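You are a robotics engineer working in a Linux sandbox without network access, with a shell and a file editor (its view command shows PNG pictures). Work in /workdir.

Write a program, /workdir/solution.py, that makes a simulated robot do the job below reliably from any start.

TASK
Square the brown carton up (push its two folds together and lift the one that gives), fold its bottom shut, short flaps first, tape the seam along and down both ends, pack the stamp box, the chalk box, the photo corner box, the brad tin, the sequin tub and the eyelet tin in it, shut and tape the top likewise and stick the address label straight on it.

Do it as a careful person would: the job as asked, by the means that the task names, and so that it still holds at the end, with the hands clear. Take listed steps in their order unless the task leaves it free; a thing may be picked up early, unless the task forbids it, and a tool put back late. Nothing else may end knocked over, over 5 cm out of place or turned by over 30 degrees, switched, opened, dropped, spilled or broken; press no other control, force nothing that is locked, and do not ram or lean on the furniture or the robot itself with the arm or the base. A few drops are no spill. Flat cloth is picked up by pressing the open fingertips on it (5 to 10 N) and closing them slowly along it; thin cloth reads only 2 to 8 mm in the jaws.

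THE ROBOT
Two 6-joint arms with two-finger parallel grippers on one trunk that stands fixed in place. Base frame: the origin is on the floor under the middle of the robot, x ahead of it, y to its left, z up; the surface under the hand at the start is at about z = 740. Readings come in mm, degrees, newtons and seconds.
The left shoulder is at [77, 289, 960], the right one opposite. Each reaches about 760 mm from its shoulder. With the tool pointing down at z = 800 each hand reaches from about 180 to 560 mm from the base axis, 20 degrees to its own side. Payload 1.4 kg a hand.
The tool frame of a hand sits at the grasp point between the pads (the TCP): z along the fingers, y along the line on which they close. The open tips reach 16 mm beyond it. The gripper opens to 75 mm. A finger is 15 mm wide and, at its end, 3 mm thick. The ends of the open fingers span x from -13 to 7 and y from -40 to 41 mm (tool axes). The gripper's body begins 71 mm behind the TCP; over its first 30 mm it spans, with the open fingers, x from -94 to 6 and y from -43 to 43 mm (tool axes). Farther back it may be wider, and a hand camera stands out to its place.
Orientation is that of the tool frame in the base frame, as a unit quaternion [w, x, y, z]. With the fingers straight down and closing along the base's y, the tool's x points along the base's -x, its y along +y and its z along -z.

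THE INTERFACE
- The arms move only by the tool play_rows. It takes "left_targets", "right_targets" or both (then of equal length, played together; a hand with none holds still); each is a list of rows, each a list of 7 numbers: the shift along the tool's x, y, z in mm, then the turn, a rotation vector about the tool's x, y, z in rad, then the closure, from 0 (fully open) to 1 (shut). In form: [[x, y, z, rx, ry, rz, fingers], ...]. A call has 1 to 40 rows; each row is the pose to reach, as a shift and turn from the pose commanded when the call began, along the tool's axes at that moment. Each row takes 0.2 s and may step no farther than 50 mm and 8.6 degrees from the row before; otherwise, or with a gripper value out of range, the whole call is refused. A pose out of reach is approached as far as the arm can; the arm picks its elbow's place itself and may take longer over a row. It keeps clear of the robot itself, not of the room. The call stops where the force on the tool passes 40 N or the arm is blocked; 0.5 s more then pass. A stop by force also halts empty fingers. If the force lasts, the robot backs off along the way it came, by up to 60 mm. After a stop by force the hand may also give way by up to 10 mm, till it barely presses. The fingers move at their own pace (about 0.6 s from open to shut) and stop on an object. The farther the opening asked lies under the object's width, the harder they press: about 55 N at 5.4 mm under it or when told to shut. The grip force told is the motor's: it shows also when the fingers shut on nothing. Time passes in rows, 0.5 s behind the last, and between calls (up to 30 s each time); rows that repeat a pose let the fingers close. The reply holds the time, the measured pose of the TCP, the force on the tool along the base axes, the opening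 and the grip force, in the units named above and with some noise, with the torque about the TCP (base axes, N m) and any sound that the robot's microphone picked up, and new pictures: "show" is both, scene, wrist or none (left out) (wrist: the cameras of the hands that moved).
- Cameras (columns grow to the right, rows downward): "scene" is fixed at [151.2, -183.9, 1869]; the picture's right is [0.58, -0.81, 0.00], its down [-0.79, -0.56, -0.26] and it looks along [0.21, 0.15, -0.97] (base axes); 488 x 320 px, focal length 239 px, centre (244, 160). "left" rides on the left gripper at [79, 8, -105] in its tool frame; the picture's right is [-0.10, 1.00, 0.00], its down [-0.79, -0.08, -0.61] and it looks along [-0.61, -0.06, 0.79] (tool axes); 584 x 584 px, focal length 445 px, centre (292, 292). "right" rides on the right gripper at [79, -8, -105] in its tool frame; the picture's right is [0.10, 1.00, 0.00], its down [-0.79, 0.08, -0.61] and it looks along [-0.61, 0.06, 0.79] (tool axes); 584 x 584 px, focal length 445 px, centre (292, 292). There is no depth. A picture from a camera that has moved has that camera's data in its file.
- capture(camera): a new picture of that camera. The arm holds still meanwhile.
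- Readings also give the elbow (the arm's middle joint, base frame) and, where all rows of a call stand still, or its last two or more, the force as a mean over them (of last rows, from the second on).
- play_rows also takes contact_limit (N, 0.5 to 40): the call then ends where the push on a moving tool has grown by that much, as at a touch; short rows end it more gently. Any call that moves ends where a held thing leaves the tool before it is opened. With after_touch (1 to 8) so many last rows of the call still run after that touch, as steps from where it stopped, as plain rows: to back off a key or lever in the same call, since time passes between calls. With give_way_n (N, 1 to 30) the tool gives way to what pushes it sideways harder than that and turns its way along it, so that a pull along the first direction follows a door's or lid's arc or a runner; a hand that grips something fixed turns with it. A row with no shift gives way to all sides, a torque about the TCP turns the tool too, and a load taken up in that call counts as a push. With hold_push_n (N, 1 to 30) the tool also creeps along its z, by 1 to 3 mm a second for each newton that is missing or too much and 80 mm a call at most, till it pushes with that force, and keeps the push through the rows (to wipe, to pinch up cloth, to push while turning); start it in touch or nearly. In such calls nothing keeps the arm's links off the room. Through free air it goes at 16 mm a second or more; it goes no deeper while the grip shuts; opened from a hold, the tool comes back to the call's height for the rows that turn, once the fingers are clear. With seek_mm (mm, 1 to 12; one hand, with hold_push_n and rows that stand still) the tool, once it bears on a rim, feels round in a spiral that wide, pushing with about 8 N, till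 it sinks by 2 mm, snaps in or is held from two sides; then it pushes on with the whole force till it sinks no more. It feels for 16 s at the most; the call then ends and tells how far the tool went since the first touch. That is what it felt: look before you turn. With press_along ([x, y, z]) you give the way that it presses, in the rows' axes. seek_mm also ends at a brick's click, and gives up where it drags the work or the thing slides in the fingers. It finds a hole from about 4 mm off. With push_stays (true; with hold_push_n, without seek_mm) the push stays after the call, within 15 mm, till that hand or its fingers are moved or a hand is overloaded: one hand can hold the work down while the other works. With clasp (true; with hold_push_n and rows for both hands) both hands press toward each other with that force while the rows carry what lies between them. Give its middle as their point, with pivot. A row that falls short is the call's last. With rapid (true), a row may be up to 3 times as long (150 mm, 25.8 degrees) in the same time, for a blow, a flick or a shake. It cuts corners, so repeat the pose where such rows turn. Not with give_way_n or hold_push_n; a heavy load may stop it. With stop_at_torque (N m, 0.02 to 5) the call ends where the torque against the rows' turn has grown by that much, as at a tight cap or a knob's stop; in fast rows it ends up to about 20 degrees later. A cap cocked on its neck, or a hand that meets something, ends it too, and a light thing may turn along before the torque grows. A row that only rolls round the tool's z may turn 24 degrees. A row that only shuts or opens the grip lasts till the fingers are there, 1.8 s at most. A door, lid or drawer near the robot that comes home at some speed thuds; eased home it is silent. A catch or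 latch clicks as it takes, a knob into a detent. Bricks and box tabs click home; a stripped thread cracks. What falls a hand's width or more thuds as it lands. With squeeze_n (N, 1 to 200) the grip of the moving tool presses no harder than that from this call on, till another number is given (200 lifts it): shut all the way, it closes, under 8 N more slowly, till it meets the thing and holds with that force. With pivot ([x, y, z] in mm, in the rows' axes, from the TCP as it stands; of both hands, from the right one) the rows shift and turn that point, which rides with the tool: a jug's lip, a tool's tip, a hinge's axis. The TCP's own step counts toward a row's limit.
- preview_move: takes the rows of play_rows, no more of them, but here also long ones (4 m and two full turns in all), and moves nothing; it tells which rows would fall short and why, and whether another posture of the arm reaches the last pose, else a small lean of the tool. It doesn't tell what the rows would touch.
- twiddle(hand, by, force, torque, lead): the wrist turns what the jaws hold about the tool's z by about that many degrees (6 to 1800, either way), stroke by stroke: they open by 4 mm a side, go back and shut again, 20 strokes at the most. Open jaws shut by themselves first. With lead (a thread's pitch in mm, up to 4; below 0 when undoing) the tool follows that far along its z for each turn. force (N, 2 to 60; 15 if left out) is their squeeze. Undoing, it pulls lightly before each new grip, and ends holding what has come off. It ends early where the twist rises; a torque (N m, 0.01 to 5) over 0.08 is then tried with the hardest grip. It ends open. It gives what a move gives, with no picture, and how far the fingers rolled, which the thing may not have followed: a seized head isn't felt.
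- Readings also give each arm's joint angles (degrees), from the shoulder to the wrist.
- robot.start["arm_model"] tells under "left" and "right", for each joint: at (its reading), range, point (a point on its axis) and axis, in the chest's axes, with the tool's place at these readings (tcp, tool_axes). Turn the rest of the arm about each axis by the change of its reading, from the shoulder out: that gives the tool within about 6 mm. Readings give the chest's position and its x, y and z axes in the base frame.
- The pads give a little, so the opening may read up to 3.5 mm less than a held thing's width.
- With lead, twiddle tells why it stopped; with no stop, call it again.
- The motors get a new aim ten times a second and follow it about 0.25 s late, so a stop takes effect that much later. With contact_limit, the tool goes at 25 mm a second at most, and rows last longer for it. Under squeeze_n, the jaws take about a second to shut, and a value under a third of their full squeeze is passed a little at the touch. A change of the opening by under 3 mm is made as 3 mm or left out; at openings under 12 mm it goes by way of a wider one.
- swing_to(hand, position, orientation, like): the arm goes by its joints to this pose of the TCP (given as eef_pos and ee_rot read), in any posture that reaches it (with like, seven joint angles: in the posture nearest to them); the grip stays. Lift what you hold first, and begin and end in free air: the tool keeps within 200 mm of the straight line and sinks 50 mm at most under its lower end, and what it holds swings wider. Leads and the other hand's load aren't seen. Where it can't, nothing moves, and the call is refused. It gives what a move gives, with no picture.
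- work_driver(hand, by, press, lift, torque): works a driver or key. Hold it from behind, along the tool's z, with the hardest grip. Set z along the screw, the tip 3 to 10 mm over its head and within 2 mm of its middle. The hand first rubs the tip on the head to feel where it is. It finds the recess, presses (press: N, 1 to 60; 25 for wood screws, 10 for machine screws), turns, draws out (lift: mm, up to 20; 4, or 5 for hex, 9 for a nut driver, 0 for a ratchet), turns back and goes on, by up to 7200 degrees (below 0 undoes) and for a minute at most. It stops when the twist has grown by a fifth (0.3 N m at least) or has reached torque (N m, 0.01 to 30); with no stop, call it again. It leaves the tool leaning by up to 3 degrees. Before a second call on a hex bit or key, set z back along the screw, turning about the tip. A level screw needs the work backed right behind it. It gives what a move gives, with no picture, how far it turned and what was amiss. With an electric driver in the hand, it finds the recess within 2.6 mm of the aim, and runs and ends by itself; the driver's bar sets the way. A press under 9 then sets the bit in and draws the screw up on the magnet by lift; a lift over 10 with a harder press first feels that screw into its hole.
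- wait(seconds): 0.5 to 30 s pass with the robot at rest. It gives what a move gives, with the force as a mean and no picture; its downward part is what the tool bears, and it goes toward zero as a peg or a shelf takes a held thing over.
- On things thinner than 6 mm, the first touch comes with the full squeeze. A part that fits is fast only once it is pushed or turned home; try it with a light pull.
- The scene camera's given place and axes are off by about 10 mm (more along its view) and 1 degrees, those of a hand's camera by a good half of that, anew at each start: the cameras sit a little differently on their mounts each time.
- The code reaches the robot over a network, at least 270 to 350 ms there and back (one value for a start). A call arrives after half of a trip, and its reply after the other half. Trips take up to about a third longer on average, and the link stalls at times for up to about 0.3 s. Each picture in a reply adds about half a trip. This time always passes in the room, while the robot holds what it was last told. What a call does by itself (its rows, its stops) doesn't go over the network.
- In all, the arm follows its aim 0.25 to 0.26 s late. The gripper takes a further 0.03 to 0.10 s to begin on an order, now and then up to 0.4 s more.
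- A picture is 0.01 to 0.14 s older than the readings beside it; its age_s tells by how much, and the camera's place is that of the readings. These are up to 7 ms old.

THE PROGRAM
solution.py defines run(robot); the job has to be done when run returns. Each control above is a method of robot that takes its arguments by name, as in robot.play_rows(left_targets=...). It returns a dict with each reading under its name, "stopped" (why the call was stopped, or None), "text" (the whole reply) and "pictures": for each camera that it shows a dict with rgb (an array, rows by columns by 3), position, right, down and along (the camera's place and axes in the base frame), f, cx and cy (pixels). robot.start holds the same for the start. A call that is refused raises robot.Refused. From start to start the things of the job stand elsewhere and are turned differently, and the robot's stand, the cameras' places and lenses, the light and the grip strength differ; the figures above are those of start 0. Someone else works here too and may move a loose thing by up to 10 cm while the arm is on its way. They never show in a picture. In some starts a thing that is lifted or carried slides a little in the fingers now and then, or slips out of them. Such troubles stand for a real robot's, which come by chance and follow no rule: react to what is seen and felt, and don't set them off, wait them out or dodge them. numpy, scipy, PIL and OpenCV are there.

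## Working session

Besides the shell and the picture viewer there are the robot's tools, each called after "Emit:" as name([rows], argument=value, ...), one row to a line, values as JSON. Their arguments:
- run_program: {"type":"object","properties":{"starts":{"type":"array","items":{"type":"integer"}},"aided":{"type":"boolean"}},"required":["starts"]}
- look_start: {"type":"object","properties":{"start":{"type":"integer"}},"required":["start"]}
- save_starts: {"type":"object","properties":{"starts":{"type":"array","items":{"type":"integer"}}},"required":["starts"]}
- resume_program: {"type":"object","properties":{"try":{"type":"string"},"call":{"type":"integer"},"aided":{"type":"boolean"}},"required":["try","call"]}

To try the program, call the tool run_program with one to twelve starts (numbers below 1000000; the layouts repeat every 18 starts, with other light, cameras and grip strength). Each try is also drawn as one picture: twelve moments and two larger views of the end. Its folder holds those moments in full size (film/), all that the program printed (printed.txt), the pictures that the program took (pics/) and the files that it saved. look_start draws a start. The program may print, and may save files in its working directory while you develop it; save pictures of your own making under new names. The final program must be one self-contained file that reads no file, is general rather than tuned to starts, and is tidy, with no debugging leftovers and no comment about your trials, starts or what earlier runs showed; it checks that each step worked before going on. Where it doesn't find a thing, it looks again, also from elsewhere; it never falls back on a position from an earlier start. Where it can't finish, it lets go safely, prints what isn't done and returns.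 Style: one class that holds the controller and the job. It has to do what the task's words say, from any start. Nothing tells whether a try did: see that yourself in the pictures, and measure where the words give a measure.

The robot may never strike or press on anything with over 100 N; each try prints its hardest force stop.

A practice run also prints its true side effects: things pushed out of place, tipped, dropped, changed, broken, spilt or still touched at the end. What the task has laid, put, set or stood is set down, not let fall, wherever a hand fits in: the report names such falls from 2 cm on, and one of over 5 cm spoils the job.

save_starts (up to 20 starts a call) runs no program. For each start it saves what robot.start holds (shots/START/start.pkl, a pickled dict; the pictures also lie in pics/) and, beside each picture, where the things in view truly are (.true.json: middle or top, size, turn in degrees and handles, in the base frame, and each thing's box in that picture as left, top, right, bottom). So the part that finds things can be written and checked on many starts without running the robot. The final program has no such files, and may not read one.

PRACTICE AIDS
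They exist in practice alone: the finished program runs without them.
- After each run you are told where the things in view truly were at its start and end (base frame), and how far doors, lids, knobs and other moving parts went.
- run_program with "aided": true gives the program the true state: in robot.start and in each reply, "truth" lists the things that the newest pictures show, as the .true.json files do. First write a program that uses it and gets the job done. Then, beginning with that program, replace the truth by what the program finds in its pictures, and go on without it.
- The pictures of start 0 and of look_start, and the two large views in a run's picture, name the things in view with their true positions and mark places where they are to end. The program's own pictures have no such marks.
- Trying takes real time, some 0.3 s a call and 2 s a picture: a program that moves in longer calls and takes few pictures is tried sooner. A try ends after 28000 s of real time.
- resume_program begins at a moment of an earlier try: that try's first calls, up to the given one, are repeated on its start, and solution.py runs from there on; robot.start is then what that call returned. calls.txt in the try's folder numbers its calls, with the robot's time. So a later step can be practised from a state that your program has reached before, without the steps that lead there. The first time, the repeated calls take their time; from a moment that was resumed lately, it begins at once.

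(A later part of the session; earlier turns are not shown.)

```bash
cd /workdir; cat src/a_geometry.py
```

```text
"""Erects, packs, tapes and labels a carton with two soft arms."""
import re
from collections import namedtuple
from contextlib import suppress
from copy import copy
from functools import lru_cache, partial
from itertools import product

import cv2
import numpy as np
from scipy import ndimage
from scipy.spatial.distance import cdist
from scipy.spatial.transform import Rotation

# Lengths are in mm, forces in N and angles in degrees; only the joints' angles are in rad.
HANDS = ("left", "right")
OTHER = {"left": "right", "right": "left"}
SIDE = {"left": 1, "right": -1}
X, Y, Z = np.eye(3)
TABLE = 740.0


def vec(*values):
    return np.array(values, float)


def unit(v):
    return v / np.linalg.norm(v)


def cross(a, b):
    return a[..., [1, 2, 0]] * b[..., [2, 0, 1]] - a[..., [2, 0, 1]] * b[..., [1, 2, 0]]


def sin(degrees):
    return np.sin(np.radians(degrees))


def cos(degrees):
    return np.cos(np.radians(degrees))


def heading(degrees):
    return vec(cos(degrees), sin(degrees), 0)


def wrap(degrees, period=360.0):
    return (degrees + period / 2) % period - period / 2


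def turn(axis, degrees=1.0):
    """The rotation about an axis, by the axis' length times the angle."""
    return cv2.Rodrigues(np.radians(axis * degrees))[0]


def rotvec(R):
    return Rotation.from_matrix(R).as_rotvec()


def angle_between(Ra, Rb):
    return np.degrees(np.linalg.norm(rotvec(Ra @ Rb.T)))


def frame(z, x):
    """Axes with the given z and an x as near as can be to the one given."""
    z = unit(z)
    x = unit(x - z * (x @ z))
    return np.column_stack([x, cross(z, x), z])


def down(yaw=0.0, tilt=0.0, side=0.0):
    """Fingers down, then swung left by side, forward by tilt and turned by yaw."""
    return turn(Z, yaw) @ turn(-Y, tilt) @ turn(X, side) @ np.diag([-1.0, 1.0, -1.0])


def climb(score, start, spread, random, rounds=12, size=30):
    """The best parameters that a shrinking cloud of random tries finds, and their score."""
    best = middle = np.array(start, float)
    top, spread = score(best), np.array(spread, float)
    for _ in range(rounds):
        tries = middle + spread * random.standard_normal((size, len(best)))
        scores = np.array([score(t) for t in tries])
        elite = tries[np.argsort(-scores)[:size // 5]]
        if scores.max() > top:
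            best, top = elite[0], scores.max()
        spread = 0.5 * spread + 0.425 * np.sqrt(((elite - middle) ** 2).mean(axis=0))
        middle = (elite.sum(axis=0) + best) / (len(elite) + 1)
    return best, top


def best_climb(score, starts, *how):
    return max((climb(score, start, *how) for start in starts), key=lambda found: found[1])


def roomiest(options, rooms, enough=30.0):
    """Of (cost, option) pairs, the option whose least room, up to enough, outweighs its cost most; and that room."""
    best, top, best_room = None, -np.inf, -np.inf
    for cost, option in sorted(options, key=lambda pair: pair[0]):
        least, worth = enough, enough - cost
        for room in rooms(option) if worth > top else ():
            least = min(least, room)
            worth = min(least, 6 * least - 20) - cost
            if worth <= top:
                break
        if worth > top:
            best, top, best_room = option, worth, least
    return best, best_room


def settle(misses, start, leeway, scales):
    """Parameters that shrink the misses, with ever less regard for far ones, each within its leeway of the start."""
    x = start = np.array(start, float)
    stiffness = 1 / np.array(leeway, float) ** 2
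    for scale in scales:
        miss = misses(x)
        slopes = np.array([(misses(x + 0.01 * step) - miss) / 0.01 for step in np.eye(len(x))])
        weighted = slopes / (1 + (miss / scale) ** 2) ** 2
        x = x - np.linalg.solve(weighted @ slopes.T + np.diag(stiffness), weighted @ miss + stiffness * (x - start))
    return x


# ------------------------------------------------------------------------ the arms

# An arm stands on a base with axes of its own, and its joints truly stand off their readings by zero.
# The joints are the base's yaw, three pitches, and the wrist's yaw and roll.
Arm = namedtuple("Arm", "base axes zero")
RATED = {hand: Arm(vec(60, 300 * SIDE[hand], 960), np.eye(3), np.zeros(6)) for hand in HANDS}
SHOULDER_OUT, UPPER_ARM, FOREARM, WRIST_LINK = 20.0, 264.0, vec(245, 60), 74.0
TCP_FROM_WRIST = vec(44, 0, 166.3)
JOINT_RANGE = np.radians([[-148, 148], [-88, 118], [-88, 85], [-88, 88], [-88, 88], [-118, 118]])
TOOL_AT_ZERO = np.column_stack([-Z, Y, X])
FINGERTIP, LOWER_TIP = vec(0, 0, 16), vec(0, -30, 16)


def spin(axis, rad):
    c, s = np.cos(rad), np.sin(rad)
    i, j = (axis + 1) % 3, (axis + 2) % 3
    R = np.eye(3)
    R[i, i] = R[j, j] = c
    R[j, i], R[i, j] = s, -s
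    return R


def forward(arm, q):
    """The TCP's position, the tool's axes, and each joint's point and axis."""
    q = q + arm.zero
    R1 = arm.axes @ spin(2, q[0])
    R2, R3, R4 = (R1 @ spin(1, pitch) for pitch in np.cumsum(q[1:4]))
    R5 = R4 @ spin(2, q[4])
    R = R5 @ spin(0, q[5]) @ TOOL_AT_ZERO
    shoulder = arm.base + R1[:, 0] * SHOULDER_OUT
    elbow = shoulder + R2[:, 2] * UPPER_ARM
    bend = elbow + R3[:, ::2] @ FOREARM
    wrist = bend + R4[:, 0] * WRIST_LINK
    points = np.array([arm.base, shoulder, elbow, bend, wrist, wrist])
    axes = np.array([R1[:, 2], R1[:, 1], R1[:, 1], R1[:, 1], R4[:, 2], R5[:, 0]])
    return wrist + R @ TCP_FROM_WRIST, R, points, axes


def joint_room(q):
    return np.degrees(min((q - JOINT_RANGE[:, 0]).min(), (JOINT_RANGE[:, 1] - q).min()))


def inverse(arm, p, R):
    """Joint angles for a pose, and the room to the nearest limit in degrees (below 0: out of reach)."""
    w = (p - R @ TCP_FROM_WRIST - arm.base) @ arm.axes
    bearing = np.arctan2(w[1], w[0])
    local = spin(2, -bearing) @ arm.axes.T @ R @ TOOL_AT_ZERO.T
    yaw = np.arcsin(min(1.0, max(-1.0, local[1, 0])))
    pitch = (np.arctan2(-local[2, 0], local[0, 0]) + np.pi / 2) % (2 * np.pi) - np.pi / 2
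    roll = np.arctan2(-local[1, 2], local[1, 1])
    out = np.hypot(w[0], w[1]) - SHOULDER_OUT - WRIST_LINK * np.cos(pitch)
    up = w[2] + WRIST_LINK * np.sin(pitch)
    fore, span = np.hypot(*FOREARM), np.hypot(out, up)
    bend = np.arccos(min(1.0, max(-1.0, (span ** 2 - UPPER_ARM ** 2 - fore ** 2) / (2 * UPPER_ARM * fore))))
    shoulder = np.arctan2(out, up) - np.arctan2(fore * np.sin(bend), UPPER_ARM + fore * np.cos(bend))
    elbow = bend - np.arctan2(*FOREARM)
    q = vec(bearing, shoulder, elbow, pitch - shoulder - elbow, yaw, roll) - arm.zero
    return q, min(joint_room(q), (UPPER_ARM + fore - 4 - span) / 2)


def torques(arm, q, point, force):
    """What a force at a point of the tool does to the joints, in N mm."""
    p, R, points, axes = forward(arm, q)
    return (cross(p + R @ point - points, force) * axes).sum(axis=1)


def opening(width):
    """The closure that opens the fingers to a width."""
    return max(0.0, 1 - width / 75)


def tip_at(point, R):
    """The TCP's position that puts the shut fingertips at a point."""
    return point - R @ FINGERTIP


# ---------------------------------------------------------------------- free space

# A solid that the arms keep clear of: its middle, its axes and half of its size along them.
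Block = namedtuple("Block", "centre axes half")
ROBOT_BLOCKS = [Block(vec(0, 0, 860), np.eye(3), vec(155, 420, 32)), Block(vec(0, 0, 1300), np.eye(3), vec(45, 45, 500))]
CUBE = np.array(list(product((-1.0, 1.0), repeat=3)))
NO_BALLS = np.zeros((0, 4))


def corners(block):
    return block.centre + (CUBE * block.half) @ block.axes.T


def stacked(blocks):
    return Block(*(np.array(field) for field in zip(*blocks)))


ROBOT = stacked(ROBOT_BLOCKS)


def moved(balls, p, R):
    return np.column_stack([p + balls[:, :3] @ R.T, balls[:, 3]])


@lru_cache(maxsize=None)
def hand_balls(grip):
    """The gripper as balls (x, y, z, radius) in the tool frame."""
    finger = [(1, 0, 11, 5), (-5, 1, -3, 8), (-4, 2, -22, 10), (-24, 2, -22, 10), (-6, 6, -42, 12),
              (-30, 6, -42, 12), (-52, 7, -48, 11)] + [(x, 16, -62, 9) for x in (-87, -66, -45, -24, -2)]
    balls = [(x, side * (37.5 * (1 - grip) + out), z, r) for side in (-1, 1) for x, out, z, r in finger]
    balls += [(x, y, -78, 15) for x in (-8, -44, -80) for y in (-28, 0, 28)] + [(-80, 0, -103, 15)]
    balls += [(-44, 0, z, 30) for z in (-105, -135, -166)] + [(x, 0, -123, 8) for x in (5, 25, 45, 65)]
    return np.array(balls + [(86, 8, -118, 15), (86, -8, -118, 15)], float)


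def arm_balls(arm, q, tool_balls):
    """Balls in the base frame that stand for an arm and what its tool carries."""
    p, R, points, axes = forward(arm, q)
    _, shoulder, elbow, bend, wrist, _ = points
    fore = bend - elbow
    knee = elbow + FOREARM[1] * (FOREARM[1] * fore + FOREARM[0] * cross(fore, axes[2])) / (fore @ fore)
    centres = np.vstack([wrist + 40 * axes[4], wrist + 75 * axes[4], (wrist + bend) / 2,
                         knee + np.outer(np.arange(7) / 6, bend - knee),
                         shoulder + np.outer((0.4, 0.6, 0.8, 1.0), elbow - shoulder)])
    return np.vstack([moved(tool_balls, p, R), np.column_stack([centres, [31, 31, 35] + [48] * 4 + [35] * 7])])


def gap_to_blocks(balls, blocks):
    """The least distance between the balls and the stacked blocks; below 0 where they overlap."""
    out = np.abs((balls[:, :3] - blocks.centre[:, None]) @ blocks.axes) - blocks.half[:, None]
    distance = np.sqrt((np.maximum(out, 0) ** 2).sum(axis=2)) + np.minimum(out.max(axis=2), 0)
    return (distance - balls[:, 3]).min()


def gap_between(a, b):
    return (cdist(a[:, :3], b[:, :3]) - a[:, 3:] - b[:, 3]).min()


def gap_to_robot(arm, balls):
    """How clear an arm's balls are of the robot's body, and its hand of its own shoulder and upper arm."""
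    upper = np.vstack([balls[-4:] + [0, 0, 0, 15], [*(arm.base + 15 * X), 62]])
    return min(gap_to_blocks(balls, ROBOT) - 18, gap_between(balls[:-14], upper))


def find_way(start, goal, gap, random, margin=22.0):
    """Joint angles that lead from start to goal with room to spare, by two trees that grow together."""
    reach = np.array([450.0, 450, 350, 250, 200, 110])
    ends = [(q, gap(q) - 2) for q in (start, goal)]

    def span(a, b):
        return np.linalg.norm((a - b) * reach, axis=-1)

    def advance(a, b):
        """The farthest free place on the straight way from a to b."""
        count = int(span(a, b) / 14) + 1
        for i in range(1, count + 1):
            q = a + (b - a) * i / count
            if gap(q) < min([margin] + [room + 0.2 * span(q, end) for end, room in ends]):
                return a + (b - a) * (i - 1) / count
        return b

    if advance(start, goal) is goal:
        return [start, goal]
    trees = [[[start]], [[goal]]]
    for attempt in range(1500):
        spread = random.uniform(0.05, 0.7)
        target = start + (goal - start) * random.choice([0, random.random(), 1]) + random.normal(0, spread, 6)
        target = np.clip(target, JOINT_RANGE[:, 0] + 0.08, JOINT_RANGE[:, 1] - 0.08)
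        target[2] = max(target[2], -1.0)
        branches = []
        for tree in trees[::1 if attempt % 2 else -1]:
            branch = tree[np.argmin(span(np.array([b[-1] for b in tree]), target))]
            wanted, target = target, advance(branch[-1], target)
            branches.append(branch + [target])
            if span(branch[-1], target) > 1:
                tree.append(branches[-1])
        if target is wanted:
            first, second = branches[::1 if attempt % 2 else -1]
            way = first + second[-2::-1]
            for _ in range(60):
                i = random.integers(len(way) - 2)
                k = random.integers(i + 1, len(way) - 1)
                a, b = (way[n] + random.random() * (way[n + 1] - way[n]) for n in (i, k))
                if advance(a, b) is b:
                    way = way[:i + 1] + [a, b] + way[k + 1:]
            short = [start]
            while len(way) > 1:
                way = way[next((k for k in range(len(way) - 1, 1, -1) if advance(way[0], way[k]) is way[k]), 1):]
                short.append(way[0])
            return short
    return None
```

```bash
cd /workdir; cat src/d_motion.py
```

```text
# ---------------------------------------------------------------------- the joints

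# A joint comes to rest behind its command, and yields to a load in its servo and in its gear (N mm per rad).
FRICTION_LAG = np.radians([0.28, 0.05, 1.05, 1.2, 1.0, 0.85])
DROOP = np.radians([0.0, -0.17, -0.18, 0.0, 0.0, 0.0])
BACKLASH = np.radians([0.12, 0.1, 0.04, 0.19, 0.2, 0.13])
SERVO_STIFFNESS = vec(80, 80, 80, 10, 10, 10) * 1000
GEAR_STIFFNESS = vec(570, 570, 570, 130, 130, 130) * 1000
LONGEST_LEAD = 62.0
NO_PUSH = np.zeros(3)

# What a hand is told: the TCP's place and axes, the closure, and the force that it is to exert.
Aim = namedtuple("Aim", "p R grip push", defaults=(None,) * 4)
# What a hand holds, in the tool frame: the thing's own origin and axes, its balls, its weight and where that acts.
Held = namedtuple("Held", "name width origin axes balls weight centre")
NOTHING = Held(None, 0.0, np.zeros(3), np.eye(3), NO_BALLS, 0.0, np.zeros(3))


def lag_limit(q):
    """How far a command leads a moving joint; the shoulder's friction grows with the arm's reach."""
    lever = 5.4 * UPPER_ARM * np.sin(q[1]) + 3.7 * (FOREARM @ [np.cos(q[1] + q[2]), np.sin(q[1] + q[2])] + 20)
    return FRICTION_LAG + BACKLASH + np.radians([0, abs(lever) / 1000, 0, 0, 0, 0])


def flap_aim(box, side, angle, R, radius, off=0.0, push=0.0):
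    """Shut fingertips on the outer face of a carton's upper flap that is folded by an angle."""
    flap = panels(folded(box, [side], angle))[f"box upper {side}"]
    return Aim(tip_at(flap.centre + flap.axes @ vec(4 + off, 0, radius - FLAP / 2), R), R, 1.0, -push * flap.axes[:, 0])


class Trouble(Exception):
    """A step of the job has failed."""


class Job:
    """The controller of both arms and the steps of the job."""

    def __init__(self, robot):
        self.robot = robot
        self.reading = dict(robot.start)
        self.random = np.random.default_rng(0)
        self.arm = dict(RATED)
        self.command = {hand: self.joints(hand) for hand in HANDS}
        self.lag = {hand: np.zeros(6) for hand in HANDS}
        self.trim = {hand: np.zeros(6) for hand in HANDS}
        self.held = {hand: NOTHING for hand in HANDS}
        self.contact = {hand: FINGERTIP for hand in HANDS}
        self.aim = {hand: Aim(*self.pose(hand), 0.0, NO_PUSH) for hand in HANDS}
        self.blocks = {"table": Block(vec(500, 0, TABLE - 100), np.eye(3), vec(900, 1500, 100))}
        self.mount, self.blind, self.cast = {}, {}, {}
        self.doubts, self.grasps = None, 0
        self.mat = self.box = self.gun_home = self.label = self.taping_place = None
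        self.steering = np.zeros(3)

    # ---------------------------------------------------------------- readings

    def read_pose(self, hand):
        w, x, y, z = self.reading[hand + "_ee_rot"]
        return vec(*self.reading[hand + "_eef_pos"]), Rotation.from_quat([x, y, z, w]).as_matrix()

    def joints(self, hand):
        """The motors' angles; the tool's pose tells them more finely than their own readings."""
        q = inverse(RATED[hand], *self.read_pose(hand))[0]
        told = np.array(self.reading[hand + "_joint angles"])[[0, 1, 3, 4, 5, 6]] - [0, 0, 90, 0, 90, 0]
        told = np.radians(told * ([-1, 1, 1, 1, 1, -1] if hand == "left" else [1, 1, 1, 1, -1, 1]))
        return q if np.abs(q - told).max() < 0.004 else told

    def flex(self, hand, q):
        """How far the links sag behind the motors under their own weight and a held thing's."""
        weight, centre = self.held[hand][-2:]
        own = torques(RATED[hand], q, vec(-20, 0, -90), -8 * Z) * [0, 0, 0, 1, 1, 1] + [0, 9000 * np.sin(q[1]), 0, 0, 0, 0]
        return (own + torques(RATED[hand], q, centre, -weight * Z)) / GEAR_STIFFNESS

    def links(self, hand):
        q = self.joints(hand)
        return q + self.flex(hand, q) - BACKLASH * np.clip(self.lag[hand] / lag_limit(q), -1, 1)

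    def pose(self, hand):
        """Where the tool truly is, as far as the calibration tells."""
        return forward(self.arm[hand], self.links(hand))[:2]

    def touch_point(self, hand):
        p, R = self.pose(hand)
        return p + R @ self.contact[hand]

    def miss(self, hand):
        """From where the tool's point of contact is aimed to where it is."""
        aim = self.aim[hand]
        return self.touch_point(hand) - aim.p - aim.R @ self.contact[hand]

    def width(self, hand):
        return self.reading[hand + "_width"]

    def busy(self, hand):
        return bool(self.held[hand].name or self.aim[hand].push.any())

    def heard(self, sound):
        return any(sound in line for line in self.reading["text"].splitlines() if line.startswith("heard"))

    def note(self, reply):
        self.reading.update(reply)
        return reply

    def pause(self, seconds):
        for _ in range(int(np.ceil(seconds / 30))):
            self.note(self.robot.wait(seconds=min(seconds, 30)))

    # ------------------------------------------------------------------ motion

    def give(self, hand, q, lag, push):
        """The share of a push for which the command may lead the tool without counting as blocked, and that lead."""
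        p, _, points, axes = forward(self.arm[hand], q)
        shares, shift = np.linspace(1, 0, 21), torques(self.arm[hand], q, self.contact[hand], push) / SERVO_STIFFNESS
        lengths = np.linalg.norm((lag + np.outer(shares, shift)) @ cross(axes, p - points), axis=1)
        share = shares[np.argmax(lengths < LONGEST_LEAD + 3.3 * np.linalg.norm(push))]
        return share, share * shift

    def lead(self, hand, q, lag, push):
        """The command that brings the links to q against their friction, the held load and a push."""
        weight, centre = self.held[hand][-2:]
        bear = torques(self.arm[hand], q, centre, weight * Z) / SERVO_STIFFNESS
        return q - self.flex(hand, q) + lag + DROOP + self.trim[hand] + bear + self.give(hand, q, lag, push)[1]

    def anchor(self, hand):
        """Takes the place where a free hand has come to rest as its aim, so that the next move makes up for the miss."""
        q = self.links(hand)
        self.aim[hand] = Aim(*self.pose(hand), *self.aim[hand][2:])
        miss = self.command[hand] - self.lead(hand, q, self.lag[hand], self.aim[hand].push)
        self.trim[hand] = np.clip(self.trim[hand] + miss, -0.03, 0.03)

    def adopt(self, hand, command):
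        self.command[hand] = command
        self.lag[hand] = np.clip(command - self.joints(hand), -lag_limit(command), lag_limit(command))
        self.trim[hand] = np.zeros(6)
        self.aim[hand] = Aim(*self.pose(hand), self.aim[hand].grip, NO_PUSH)

    def commands(self, hand, path):
        """The command, the lag and the aim of each row of a path, after those of the present."""
        arm, lag = self.arm[hand], self.lag[hand]
        rows, before = [(self.command[hand], lag, self.aim[hand])], inverse(arm, *self.aim[hand][:2])[0]
        for aim in path:
            q, room = inverse(arm, aim.p, aim.R)
            if room < -2 or gap_to_robot(arm, arm_balls(arm, q, hand_balls(aim.grip))) < -11:
                raise Trouble(f"the {hand} hand cannot reach {np.round(aim.p)}")
            lag = np.clip(lag + 5 * (q - before), -lag_limit(q), lag_limit(q))
            rows.append((np.clip(self.lead(hand, q, lag, aim.push), *(JOINT_RANGE + [0.01, -0.01]).T), lag, aim))
            before = q
        return rows

    @staticmethod
    def split_long_rows(rows):
        split = {hand: own[:1] for hand, own in rows.items()}
        for i in range(1, len(next(iter(rows.values())))):
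            parts = 1
            for hand, own in rows.items():
                (pa, Ra), (pb, Rb) = (forward(RATED[hand], own[k][0])[:2] for k in (i - 1, i))
                parts = max(parts, int(max(np.linalg.norm(pb - pa) / 47, angle_between(Ra, Rb) / 8.1)) + 1)
            for (hand, own), k in product(rows.items(), range(1, parts + 1)):
                split[hand].append((own[i - 1][0] + (own[i][0] - own[i - 1][0]) * k / parts, *own[i][1:]))
        return split

    def play(self, paths, **options):
        """Plays aims, one a row, leading each joint by its friction and its load."""
        rows = self.split_long_rows({hand: self.commands(hand, path) for hand, path in paths.items()})
        for first in range(1, len(next(iter(rows.values()))), 40):
            targets = {}
            for hand, own in rows.items():
                p0, R0 = forward(RATED[hand], self.command[hand])[:2]
                poses = [(*forward(RATED[hand], command)[:2], aim.grip) for command, _, aim in own[first:first + 40]]
                targets[hand + "_targets"] = [[*(p - p0) @ R0, *rotvec(R0.T @ R), grip] for p, R, grip in poses]
            try:
                reply = self.note(self.robot.play_rows(**targets, **options))
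            except self.robot.Refused as refusal:
                raise Trouble(f"a move was refused ({refusal})")
            short = re.search(r"out of reach.*?row (\d+)", reply["text"])
            stop = reply["stopped"] or short and "a pose was out of reach"
            for hand, own in rows.items():
                played = own[first - 1:first + 40]
                self.command[hand], self.lag[hand], self.aim[hand] = played[-1]
                if stop:
                    self.recover_command(hand, played[int(short[1]) - 1:][:2] if short else played)
            if stop:
                for hand in HANDS if "now the measured one" in reply["text"] else ():
                    self.adopt(hand, self.joints(hand))
                raise Trouble(f"a move was stopped ({stop})")

    def recover_command(self, hand, played):
        """After a stop the command lies on the rows' line, as far along as the tool got."""
        here = self.read_pose(hand)

        def distance(row):
            p, R = forward(RATED[hand], row[0])[:2]
            return np.hypot(np.linalg.norm(p - here[0]), angle_between(R, here[1]))
        line = [(a[0] + part * (b[0] - a[0]), b[2]) for a, b in zip(played, played[1:]) for part in np.linspace(0, 1, 25)]
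        command, self.aim[hand] = min(line, key=distance)
        self.adopt(hand, command)

    def affirm(self, hand):
        """Tells a free hand its command outright; rows only add to it, and a stop leaves it a little in doubt."""
        p, R = forward(RATED[hand], self.command[hand])[:2]
        with suppress(self.robot.Refused):
            self.note(self.robot.swing_to(hand=hand, position=list(p), orientation=list(np.roll(Rotation.from_matrix(R).as_quat(), 1)),
                                          like=self.reading[hand + "_joint angles"]))

    def move(self, ways, speed=150.0, rest=1, arcs=False, exact=False, **options):
        """Moves each hand through its waypoints (the fields of Aim; None keeps a value), all hands together.

        The way between two waypoints is straight, or with arcs straight in the joints' angles.
        With exact, the hands begin in free air and make up for what they have missed so far.
        """
        for hand in ways if exact else ():
            self.anchor(hand)
        now, paths = {hand: self.aim[hand] for hand in ways}, {hand: [] for hand in ways}
        for i in range(max(len(way) for way in ways.values())):
            goal, steps = {}, 1
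            for hand, way in ways.items():
                a = now[hand]
                b = goal[hand] = Aim(*(old if new is None else new for old, new in zip(a, Aim(*way[min(i, len(way) - 1)]))))
                length = max(np.linalg.norm(b.p - a.p), 5 * angle_between(b.R, a.R) * min(1.0, speed / 100))
                steps = max(steps, int(np.ceil(max(length / (0.2 * speed), np.linalg.norm(b.push - a.push) / 3))))
            for hand in ways:
                a, b, arm = now[hand], goal[hand], self.arm[hand]
                qa, qb, twist = inverse(arm, a.p, a.R)[0], inverse(arm, b.p, b.R)[0], np.degrees(rotvec(b.R @ a.R.T))
                for part in np.arange(1, steps + 1) / steps:
                    straight = a.p + part * (b.p - a.p), turn(twist, part) @ a.R
                    pose = forward(arm, qa + part * (qb - qa))[:2] if arcs and part < 1 else straight
                    paths[hand].append(Aim(*pose, b.grip, a.push + part * (b.push - a.push)))
            now = goal
        self.play({hand: path + path[-1:] * rest for hand, path in paths.items()}, **options)

    def go(self, hand, *waypoints, **options):
        self.move({hand: waypoints}, **options)

    def both(self, *stages, **options):
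        """Moves the hands together through stages, each of which holds the left one's aim and the right one's."""
        self.move(dict(zip(HANDS, zip(*stages))), **options)

    def grip(self, hand, closure, **options):
        self.go(hand, Aim(grip=closure), rest=5, **options)

    # -------------------------------------------------------------- free space

    def body(self, hand):
        aim = self.aim[hand]
        tool = np.vstack([hand_balls(aim.grip), self.held[hand].balls])
        return arm_balls(self.arm[hand], inverse(self.arm[hand], aim.p, aim.R)[0], tool)

    def obstacles(self, ignore=()):
        return stacked([block for name, block in self.blocks.items() if not name.startswith(ignore)])

    def gauge(self, hand, grip, ignore=(), alone=False):
        """A function of a hand's joint angles that tells how clear it is of all things and, unless alone, of the other arm."""
        own, theirs = np.vstack([hand_balls(grip), self.held[hand].balls]), self.body(OTHER[hand])
        if self.aim[OTHER[hand]].push.any():
            theirs = np.vstack([theirs, arm_balls(RATED[OTHER[hand]], self.command[OTHER[hand]], hand_balls(0.0))])
        blocks = self.obstacles(ignore)

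        def gap(q):
            balls = arm_balls(self.arm[hand], q, own)
            return min(gap_to_blocks(balls, blocks), gap_to_robot(self.arm[hand], balls), np.inf if alone else gap_between(balls, theirs) - 15)
        return gap

    def room(self, hand, grip, ignore=(), alone=False):
        """A function of a hand's pose that tells the room around it; below 0 where it touches or is out of reach."""
        gap = self.gauge(hand, grip, ignore, alone)

        def room(p, R, *_):
            q, reach = inverse(self.arm[hand], p, R)
            return min(gap(q), 3 * reach) if reach > 0 else 3 * reach - 10
        return room

    def travel(self, hand, p, R, grip=None, speed=200.0):
        """Takes a hand through free air to a pose, round whatever is in the way; its fingers open only there."""
        arm, now = self.arm[hand], self.aim[hand]
        grip = now.grip if grip is None else grip
        start, (goal, reach) = inverse(arm, now.p, now.R)[0], inverse(arm, p, R)
        if reach < 0:
            raise Trouble(f"the {hand} hand cannot reach {np.round(p)}")
        way = find_way(start, goal, self.gauge(hand, now.grip), self.random)
        if way is None:
            raise Trouble(f"the {hand} hand finds no way to {np.round(p)}")
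        self.trim[hand] = np.zeros(6)
        waypoints = [Aim(*forward(arm, q)[:2], max(grip, now.grip), NO_PUSH) for q in way[1:]]
        self.go(hand, *waypoints, Aim(grip=grip), speed=speed, rest=4 if grip < now.grip else 2, arcs=True)
```

```bash
cd /workdir; cat src/c_things.py src/e_look.py
```

```text
# -------------------------------------------------------------------------- things

def cuboid(*spans):
    return np.array(list(product(*spans)), float)


def drum(x, y, radius, low, high):
    return np.array([vec(x, y, z) + radius * heading(a) for a in range(0, 360, 15) for z in (low, high)])


def placed(parts, x, y, yaw=0.0, z=0.0):
    R = turn(Z, yaw)
    return [part @ R.T + [x, y, z] for part in parts]


# Colours: the least and the most strength of the tint, and its direction with a tolerance.
COLOURS = {"mat": (26, 120, 200, 20), "wood": (12, 29, 300, 28), "card": (30.5, 50, 303, 13), "tape": (50, 190, 301, 11),
           "blue": (35, 190, 127, 20), "purple": (35, 190, 60, 18), "lime": (45, 190, 235, 13), "pink": (30, 90, 19, 13),
           "orange": (66, 190, 303, 9), "yellow": (62, 190, 283, 8), "red": (60, 190, 350, 14)}
MAT_TINT = vec(-56, -20.5)
MAT_TOP, MAT_HALF = 741.0, vec(159.5, 219.7)
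EDGE_BEFORE_MAT, EDGE_BEYOND_MAT, WALL_BESIDE_MAT = 190.0, 560.0, 580.0

# An item's slot lies along and across the carton's seam. The hand that brings it there faces that way along the seam,
# with that tilt, and holds it so far behind its middle.
Item = namedtuple("Item", "colour size slot facing tilt behind")
ITEMS = {"stamp box": Item("blue", vec(78, 46, 30), (-66, 40), 180, 28, 20),
         "chalk box": Item("purple", vec(72, 50, 22), (-68, -26), 180, 28, 20),
         "photo corner box": Item("lime", vec(62, 40, 34), (6, -26), 0, 8, 0),
         "brad tin": Item("orange", vec(52, 52, 24), (66, 40), 0, 40, 0),
         "sequin tub": Item("pink", vec(44, 44, 38), (6, 40), 0, 8, 0),
         "eyelet tin": Item("yellow", vec(48, 48, 30), (68, -30), 0, 42, 0)}


def is_round(name):
    return ITEMS[name].size[0] == ITEMS[name].size[1]


def item_balls(name):
    half = ITEMS[name].size / 2 - 6
    rim = [half[0] * heading(a)[:2] for a in range(0, 360, 30)] if is_round(name) else cuboid((-1, 0, 1), (-1, 1)) * half[:2]
    return np.array([(x, y, z, 6) for x, y in rim for z in (-half[2], half[2])])


# The tape gun's own frame has its origin in the handle's middle; it lies on its side, with x toward the roller.
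GUN_HEIGHT = TABLE + 29
ROLL, ROLLER, GUN_MIDDLE = vec(130, 27, 0), vec(235, -32.5, 0), vec(93.5, 18, 0)
GUN_PARTS = [cuboid((-59, 69), (-10, 10), (-15, 15)), drum(*ROLL[:2], 37, 24, 26)]
GUN_BALLS = np.array([(x, 0, 0, 20) for x in (-45, -15, 15, 45)]
                     + [(*(ROLL + 30 * heading(a))[:2], z, 27) for a in range(0, 360, 45) for z in (-8, 8)]
                     + [(x, y, z, r) for x, y, r in ((235, -32.5, 14), (222, -15, 11), (205, -12, 18)) for z in (-17, 0, 17)])
GUN_WEIGHT = (4.5, vec(90, 12, 0))

LABEL_HALF, FEEDER_HALF = vec(57, 38), vec(59, 60, 37.5)
LABEL_HEIGHT, FEEDER_BEHIND_LABEL = TABLE + 75, 26.0
LABEL_BALLS = np.array([(x, y, z, 12) for x, z in ((20, 0), (45, -10), (65, -25), (80, -45)) for y in (-28, 0, 28)])
LEAFLET_LEAN, LEAFLET_HALF = 25.0, vec(30, 210, 146)

# The carton: where its middle is, which way its seam runs, how it is tipped (a rotation), the angle between
# its walls, and by how much the flaps at its upper and at its lower end are folded in.
Carton = namedtuple("Carton", "x y yaw tipped skew upper lower")
STANDING, ON_SIDE, ON_END = np.eye(3), turn(X, 90), turn(Y, 90)
OPEN, HALF_SHUT, SHUT, FLAT_SKEW, FLAT_SIZE = np.zeros(4), vec(87, 53, 87, 53), np.full(4, 90.0), 2.0, vec(262, 380)
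HINGE_UP, FLAP, CREASE, CARTON_FLOOR = vec(47, 51, 47, 51), 80.0, 42.0, MAT_TOP + 8


def panels(box):
    """A carton's walls and flaps as blocks. Its sides count from the seam's far end to the left; even ones are short."""
    lean = 80 * heading(box.skew)
    folds = np.array([110 * X - lean, 110 * X + lean, -110 * X + lean, -110 * X - lean])
    spans = np.roll(folds, -1, axis=0) - folds
    blocks = {}
    for side, half in enumerate((80, 110, 80, 110)):
        along = spans[side] / (2 * half)
        out = vec(along[1], -along[0], 0)
        middle = folds[side] + half * along + 2 * out
        blocks[f"wall {side}"] = Block(middle, np.array([out, along, Z]).T, vec(2, half, HINGE_UP[side]))
        for name, up, angle in (("upper", Z, box.upper[side]), ("lower", -Z, box.lower[side])):
            c, s = cos(angle), sin(angle)
            axes = np.array([c * out + s * up, along, c * up - s * out]).T
            blocks[f"{name} {side}"] = Block(middle + HINGE_UP[side] * up + FLAP / 2 * axes[:, 2], axes, vec(2, half - 4, FLAP / 2))
    R = turn(Z, box.yaw) @ box.tipped
    depth = max(np.abs(R[2] @ b.axes) @ b.half - R[2] @ b.centre for b in blocks.values())
    middle = vec(box.x, box.y, MAT_TOP + depth)
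    return {"box " + name: Block(middle + R @ b.centre, R @ b.axes, b.half) for name, b in blocks.items()}


def carton_parts(box):
    """The carton's outline as convex parts."""
    points = {name: corners(block) for name, block in panels(box).items()}
    body = [name for name in points if "wall" in name or getattr(box, name.split()[1])[int(name[-1])] > 89]
    return [np.vstack([points.pop(name) for name in body])] + list(points.values())


def middle_of(box):
    blocks = panels(box)
    return (blocks["box wall 0"].centre + blocks["box wall 2"].centre) / 2


def folded(box, sides, angle):
    return box._replace(upper=np.where(np.isin(range(4), sides), angle, box.upper))


def facing(box, yaw):
    """The same standing carton, told with that end of its seam as the far one which points more nearly a given way."""
    near = yaw + wrap(box.yaw - yaw, 180)
    places = 2 * (cos(near - box.yaw) < 0)
    return box._replace(yaw=near, upper=np.roll(box.upper, places), lower=np.roll(box.lower, places))


def top_of(box):
    return middle_of(box) + 53 * Z


def plan_of(box):
    """The rectangle that a standing carton covers."""
    return Block(top_of(box), turn(Z, box.yaw), vec(114, 84, 0))


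def within(block, points):
    """Whether points (x, y) lie over or under a block that lies flat."""
    return np.all(np.abs((points - block.centre[:2]) @ block.axes[:2, :2]) < block.half[:2], axis=-1)


def yaw_of(block):
    return np.degrees(np.arctan2(block.axes[1, 0], block.axes[0, 0]))


def leaflet_block(x, y, yaw):
    axes = turn(Z, yaw) @ turn(Y, LEAFLET_LEAN)
    return Block(vec(x, y, TABLE) + axes @ (LEAFLET_HALF * [1, 0, 1]), axes, LEAFLET_HALF)


def gun_block(x, y, yaw):
    return Block(vec(x, y, GUN_HEIGHT) + turn(Z, yaw) @ GUN_MIDDLE, turn(Z, yaw), vec(154, 63, 29))


def gun_place(block):
    return vec(*(block.centre - block.axes @ GUN_MIDDLE)[:2], yaw_of(block))


def footprint_balls(block):
    """Points along the rim of a block that lies flat, at the height of the table."""
    rim = [(a, b, 0) for a, b in cuboid(np.linspace(-1, 1, 9), np.linspace(-1, 1, 9)) if max(abs(a), abs(b)) == 1]
    return np.array([(x, y, TABLE + 10, 0) for x, y, _ in block.centre + (rim * block.half) @ block.axes.T])

    # ------------------------------------------------------------------- sight

    def snap(self, hand):
        picture = self.note(self.robot.capture(camera=hand))["pictures"][hand]
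        if hand not in self.mount:
            p, R = self.read_pose(hand)
            axes = np.column_stack([picture["right"], picture["down"], picture["along"]])
            self.mount[hand] = (np.array(picture["position"]) - p) @ R, R.T @ axes
        lens = picture["f"], picture["cx"], picture["cy"]
        return View(hand, self.links(hand), np.asarray(picture["rgb"]), lens, self.body(OTHER[hand]), {})

    def camera(self, view):
        p, R = forward(self.arm[view.hand], view.q)[:2]
        offset, axes = self.mount[view.hand]
        return p + R @ offset, R @ axes

    def face(self, hand, target, distance, azimuth, elevation):
        """Points a hand's camera at a target, as nearly from the wished direction as the room allows."""
        room, offset = self.room(hand, 0.0), self.mount[hand][0]

        def pose(x):
            ray = turn(Z, x[0]) @ vec(cos(x[1]), 0, -sin(x[1]))
            R = turn(ray, x[3]) @ down(x[0], 61 - x[1])
            return target - x[2] * ray - R @ offset, R

        def score(x):
            return min(room(*pose(x)), 35) - 0.3 * np.hypot(x[0] - azimuth, x[1] - elevation) - 0.05 * np.hypot(x[2] - distance, x[3])
        best = climb(score, (azimuth, elevation, distance, 0), (20, 15, 30, 30), self.random, 15)[0]
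        self.travel(hand, *pose(best), 0.0)

    def look(self, hand, *sight):
        self.face(hand, *sight)
        return self.snap(hand)

    def mask(self, view, colours):
        """The pixels of a view that have one of the colours."""
        if not view.masks:
            red, blue, bright = tints(view.rgb)
            red, blue = red - self.cast[view.hand][0], blue - self.cast[view.hand][1]
            strength, direction = np.hypot(red, blue), np.degrees(np.arctan2(blue, red))
            for name, (least, most, way, tolerance) in COLOURS.items():
                view.masks[name] = (strength > least) & (strength < most) & (np.abs(wrap(direction - way)) < tolerance) & (bright > 25)
            lit = np.percentile(bright[~self.blind[view.hand]], 75)
            view.masks["paper"] = (strength < 9) & (bright > 0.68 * lit)
            view.masks["slate"] = (strength < 14) & (bright < 0.48 * lit)
            view.masks["glare"] = view.rgb.min(axis=2) > 247
        return np.any([view.masks[name] for name in colours], axis=0)

    def redness_at(self, view, points, normals):
        """The red tint at some points of surfaces; nan where the view does not show them."""
        eye, axes = self.camera(view)
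        (f, cx, cy), seen = view.lens, (points - eye) @ axes
        where = (seen[:, :2] / seen[:, 2:] * f + [cx - 0.5, cy - 0.5]).T[::-1]
        red = np.where(self.blind[view.hand], np.nan, tints(view.rgb)[0])
        rays = (points - eye) / np.linalg.norm(seen, axis=1)[:, None]
        shown = ((rays * normals).sum(axis=1) < -0.2) & self.unhidden(view, rays, ("box", "leaflet", "gun", "feeder", *ITEMS)) & (seen[:, 2] > 0)
        return np.where(shown, ndimage.map_coordinates(red, where, order=0, cval=np.nan), np.nan)

    def unhidden(self, view, rays, ignore):
        """Which rays of a view meet neither the robot nor a known thing other than those to ignore."""
        eye = self.camera(view)[0]
        blocks = [b for name, b in self.blocks.items() if not name.startswith(ignore + ("table", "wall"))] + ROBOT_BLOCKS[:1]
        balls = view.other[:, :3] - eye
        distance = np.linalg.norm(balls, axis=1)
        past_arm = rays @ balls.T < np.sqrt(np.maximum(distance ** 2 - (view.other[:, 3] + 8) ** 2, 0))
        return (outside(rays, eye, [corners(block) for block in blocks]) > 0.004) & (past_arm.all(axis=1) | ("arm" in ignore))

    def footprint(self, views, colours, height, ignore):
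        """Where the pixels of some colours lie if they are at a height, and the area that each stands for."""
        points, areas = [], []
        for view in views:
            eye, axes = self.camera(view)
            pixels = np.argwhere((self.mask(view, colours) & ~self.blind[view.hand])[::3, ::3])[:, ::-1] * 3.0
            rays = rays_of(view, pixels) @ axes.T
            rays = rays[(rays[:, 2] < -0.3) & self.unhidden(view, rays, ignore)]
            distance = (height - eye[2]) / rays[:, 2]
            points.append((eye + rays * distance[:, None])[:, :2])
            areas.append((3 * distance / view.lens[0]) ** 2)
        return np.vstack(points), np.concatenate(areas)

    def spot(self, views, colours, height, size, ignore):
        """The place on the table where the views show most of some colours within a patch of that size."""
        points, areas = self.footprint(views, colours, height, ignore)
        cells = np.arange(self.mat[0] - EDGE_BEFORE_MAT - 10, 850, 8.0), np.arange(self.mat[1] - WALL_BESIDE_MAT, 900, 8.0)
        votes = ndimage.gaussian_filter(np.histogram2d(*points.T, cells, weights=areas)[0], size / 24, mode="constant")
        return vec(*(edges[i] + 4 for edges, i in zip(cells, np.unravel_index(np.argmax(votes), votes.shape))))

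    def evidence(self, view, parts, leeway, colours, ignore):
        """Rays round some parts with how much each speaks for the thing, and rays along the border of its colours.

        Paper is judged only against the table, since the room behind it is white too.
        """
        eye, axes = self.camera(view)
        mask = ndimage.binary_opening(ndimage.binary_closing(self.mask(view, colours), iterations=2))
        grid = np.argwhere(~self.blind[view.hand][::3, ::3])[:, ::-1] * 3
        slack = leeway / np.linalg.norm(np.vstack(parts).mean(axis=0) - eye)

        def nearby(pixels):
            rays = rays_of(view, pixels) @ axes.T
            keep = outside(rays, eye, [np.vstack(parts)]) < slack
            if "paper" in colours:
                keep &= rays[:, 2] * (self.mat[0] + EDGE_BEYOND_MAT - eye[0]) < rays[:, 0] * (TABLE - eye[2])
            keep[keep] = self.unhidden(view, rays[keep], ignore)
            return pixels[keep], rays[keep]
        pixels, rays = nearby(grid)
        some = self.random.permutation(len(rays))[:2000]
        u, v = pixels[some].T
        bare = self.mask(view, [name for name in ("wood", "mat") if name not in colours])
        votes = np.where(mask[v, u], 1, np.where(bare[v, u], -1, np.where(self.mask(view, ["glare"])[v, u], 0, -0.2)))
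        edge = nearby(border(view.rgb, mask, ~self.blind[view.hand], 1500, self.random))[1][:300]
        return eye, rays[some], votes * np.sqrt(len(rays) / max(len(some), 1)), edge

    def fit(self, views, shape, starts, spread, colours, ignore, leeway=25.0):
        """Fits the outline of a shape, a function from parameters to convex parts, to the views.

        Gives the parameters, and how well the outline and the colours agree, from 0 to 1.
        """
        seen = [self.evidence(view, shape(starts[0]), leeway + 2 * spread[0], colours, ignore) for view in views]
        seen = sorted(seen, key=lambda sight: -np.maximum(sight[2], 0).sum())[:5]

        def overlap(x):
            parts, strangeness = shape(x), (((x - np.array(starts)) / spread) ** 2).sum(axis=1).min()
            return sum(votes @ np.clip(0.5 - 100 * outside(rays, eye, parts), 0, 1) for eye, rays, votes, _ in seen) - strangeness

        def misses(x):
            parts = shape(x)
            return np.concatenate([445 * outside(edge, eye, parts) for eye, _, _, edge in seen])
        best = best_climb(overlap, starts, spread, self.random, 4 + 2 * len(spread), 25)[0]
        best = settle(misses, best, np.array(spread) / 10, (4, 3, 2, 1.5, 1.5))
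        beyond = np.concatenate([outside(rays, eye, shape(best)) * np.linalg.norm(shape(best)[0][0] - eye) for eye, rays, _, _ in seen])
        votes = np.concatenate([sight[2] for sight in seen])
        right, wrong = votes[(votes > 0) & (beyond < 1)], votes[np.where(votes > 0, (beyond > 1) & (beyond < leeway), beyond < -1)]
        return best, right.sum() / (right.sum() + np.abs(wrong).sum() + 20)

    # ------------------------------------------------------------- calibration

    def survey(self):
        """Views of the whole table from postures that turn every joint, with the hands high above it."""
        self.blocks["unknown near"] = Block(vec(500, 0, 800), np.eye(3), vec(400, 900, 60))
        self.blocks["unknown far"] = Block(vec(750, 0, 900), np.eye(3), vec(200, 900, 150))
        outer, inner = sorted(HANDS, key=lambda hand: -SIDE[hand] * self.aim[hand].p[1])
        views = []
        self.rest(outer)
        for hand in (inner, outer):
            postures = np.radians(SURVEY_POSTURES) * ([-1, 1, 1, 1, -1, -1] if hand == "left" else 1)
            poses = [forward(RATED[hand], q)[:2] for q in postures]
            poses += [(vec(x, SIDE[hand] * y, z), down(SIDE[hand] * yaw, tilt)) for x, y, z, yaw, tilt in SURVEY_SIDES]
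            for pose in poses:
                self.travel(hand, *pose, 0.0)
                views.append(self.snap(hand))
        del self.blocks["unknown near"], self.blocks["unknown far"]
        return views

    def rest(self, hand):
        place = vec(260, SIDE[hand] * 340, 965)
        if not self.busy(hand) and np.linalg.norm(self.aim[hand].p - place) > 15:
            self.travel(hand, place, down(0, -5))

    def meet_camera(self, hand, views):
        """Learns a camera's colour cast and what its gripper hides; gives the rays to the open fingertips."""
        red, blue, bright = np.array([tints(view.rgb) for view in views]).transpose(1, 0, 2, 3)
        green = (red < -35) & (blue < -5) & (bright > 50)
        if green.sum() < 5000:
            raise Trouble("the cutting mat is not in sight")
        self.cast[hand] = vec(np.median(red[green]), np.median(blue[green])) - MAT_TINT
        peak = np.sort(bright, axis=0)[-2]
        patches = ndimage.label(ndimage.binary_opening(peak < 0.56 * np.median(peak[:200])))[0]
        gripper = np.isin(patches, patches[-60:][patches[-60:] > 0])
        self.blind[hand] = ndimage.binary_dilation(gripper, iterations=3)
        tips = []
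        for first in (90, 292):
            v, u = np.nonzero(gripper[:, first:first + 202])
            tips.append((first + u[v < v.min() + 5].mean(), v[v < v.min() + 5].mean()))
        return rays_of(views[0], np.array(tips))

    def calibrate(self, views):
        """Finds the errors of both arms and cameras, with the places of the mat and the flat carton, from the mat's outline."""
        tips = {hand: self.meet_camera(hand, [view for view in views if view.hand == hand]) for hand in HANDS}
        mounts, edges = dict(self.mount), []
        for view in views:
            green = ndimage.binary_opening(ndimage.binary_closing(self.mask(view, ["mat"]), iterations=3), iterations=2)
            lit = green & (view.rgb[..., 1] > 0.62 * np.median(view.rgb[green, 1] if green.any() else 0))
            clear = ndimage.binary_dilation(lit, iterations=7) & ~self.blind[view.hand]
            edges.append(rays_of(view, border(view.rgb, green, clear, 150, self.random)))
        mat = rectangle_round(self.footprint(views, ["mat"], MAT_TOP, ())[0], 2 * MAT_HALF)
        card = self.footprint(views, ["card"], MAT_TOP + 10, ())[0]
        flat = rectangle_round(card[np.linalg.norm(card - mat[:2], axis=1) < 260], FLAT_SIZE) - [0, 0, 90]
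        flat_parts = carton_parts(Carton(0, 0, 0, ON_SIDE, FLAT_SKEW, OPEN, OPEN))
        flat_parts = [flat_parts[0]] + [np.vstack(flat_parts[i:i + 2]) for i in (1, 3, 5, 7)]

        def misses(x):
            found = []
            for hand, errors in zip(HANDS, x[6:].reshape(2, -1)):
                self.arm[hand] = arm_with_errors(hand, errors[:11])
                offset, axes = self.mount[hand] = mounts[hand][0] + mounts[hand][1] @ errors[11:14], mounts[hand][1] @ turn(errors[14:])
                seen = (OPEN_FINGERTIPS - offset) @ axes
                found += [110 * (seen / np.linalg.norm(seen, axis=1)[:, None] - tips[hand])[:, :2].ravel()] * 16
            under, over = placed([cuboid(*np.outer(MAT_HALF, (-1, 1)), (TABLE, MAT_TOP))], *x[:3]), placed(flat_parts, *x[3:6])
            for view, edge in zip(views, edges):
                eye, axes = self.camera(view)
                rays = edge @ axes.T
                found.append(445 * np.maximum(outside(rays, eye, under), -outside(rays, eye, over)))
            return np.concatenate(found)
        leeway = np.r_[99, 99, 5, 99, 99, 30, np.tile(USUAL_ERRORS, 2)] / 2.5
        best = settle(misses, np.r_[mat, flat, np.zeros(34)], leeway, (80, 60, 40, 25, 15, 10, 6, 4, 3, 2, 1.5, 1.5))
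        agreement = np.mean(np.abs(misses(best)) < 2)
        if agreement < 0.7:
            self.arm, self.mount = dict(RATED), mounts
            raise Trouble("the views of the mat do not agree")
        for hand in HANDS:
            self.anchor(hand)
        self.mat = best[:3]
        self.blocks["wall"] = Block(vec(500, self.mat[1] - WALL_BESIDE_MAT - 100, 1000), np.eye(3), vec(900, 100, 900))
        self.set_box(Carton(*best[3:6], ON_SIDE, FLAT_SKEW, OPEN, OPEN))

    def set_box(self, box):
        self.box = box
        self.blocks.update(panels(box))
```

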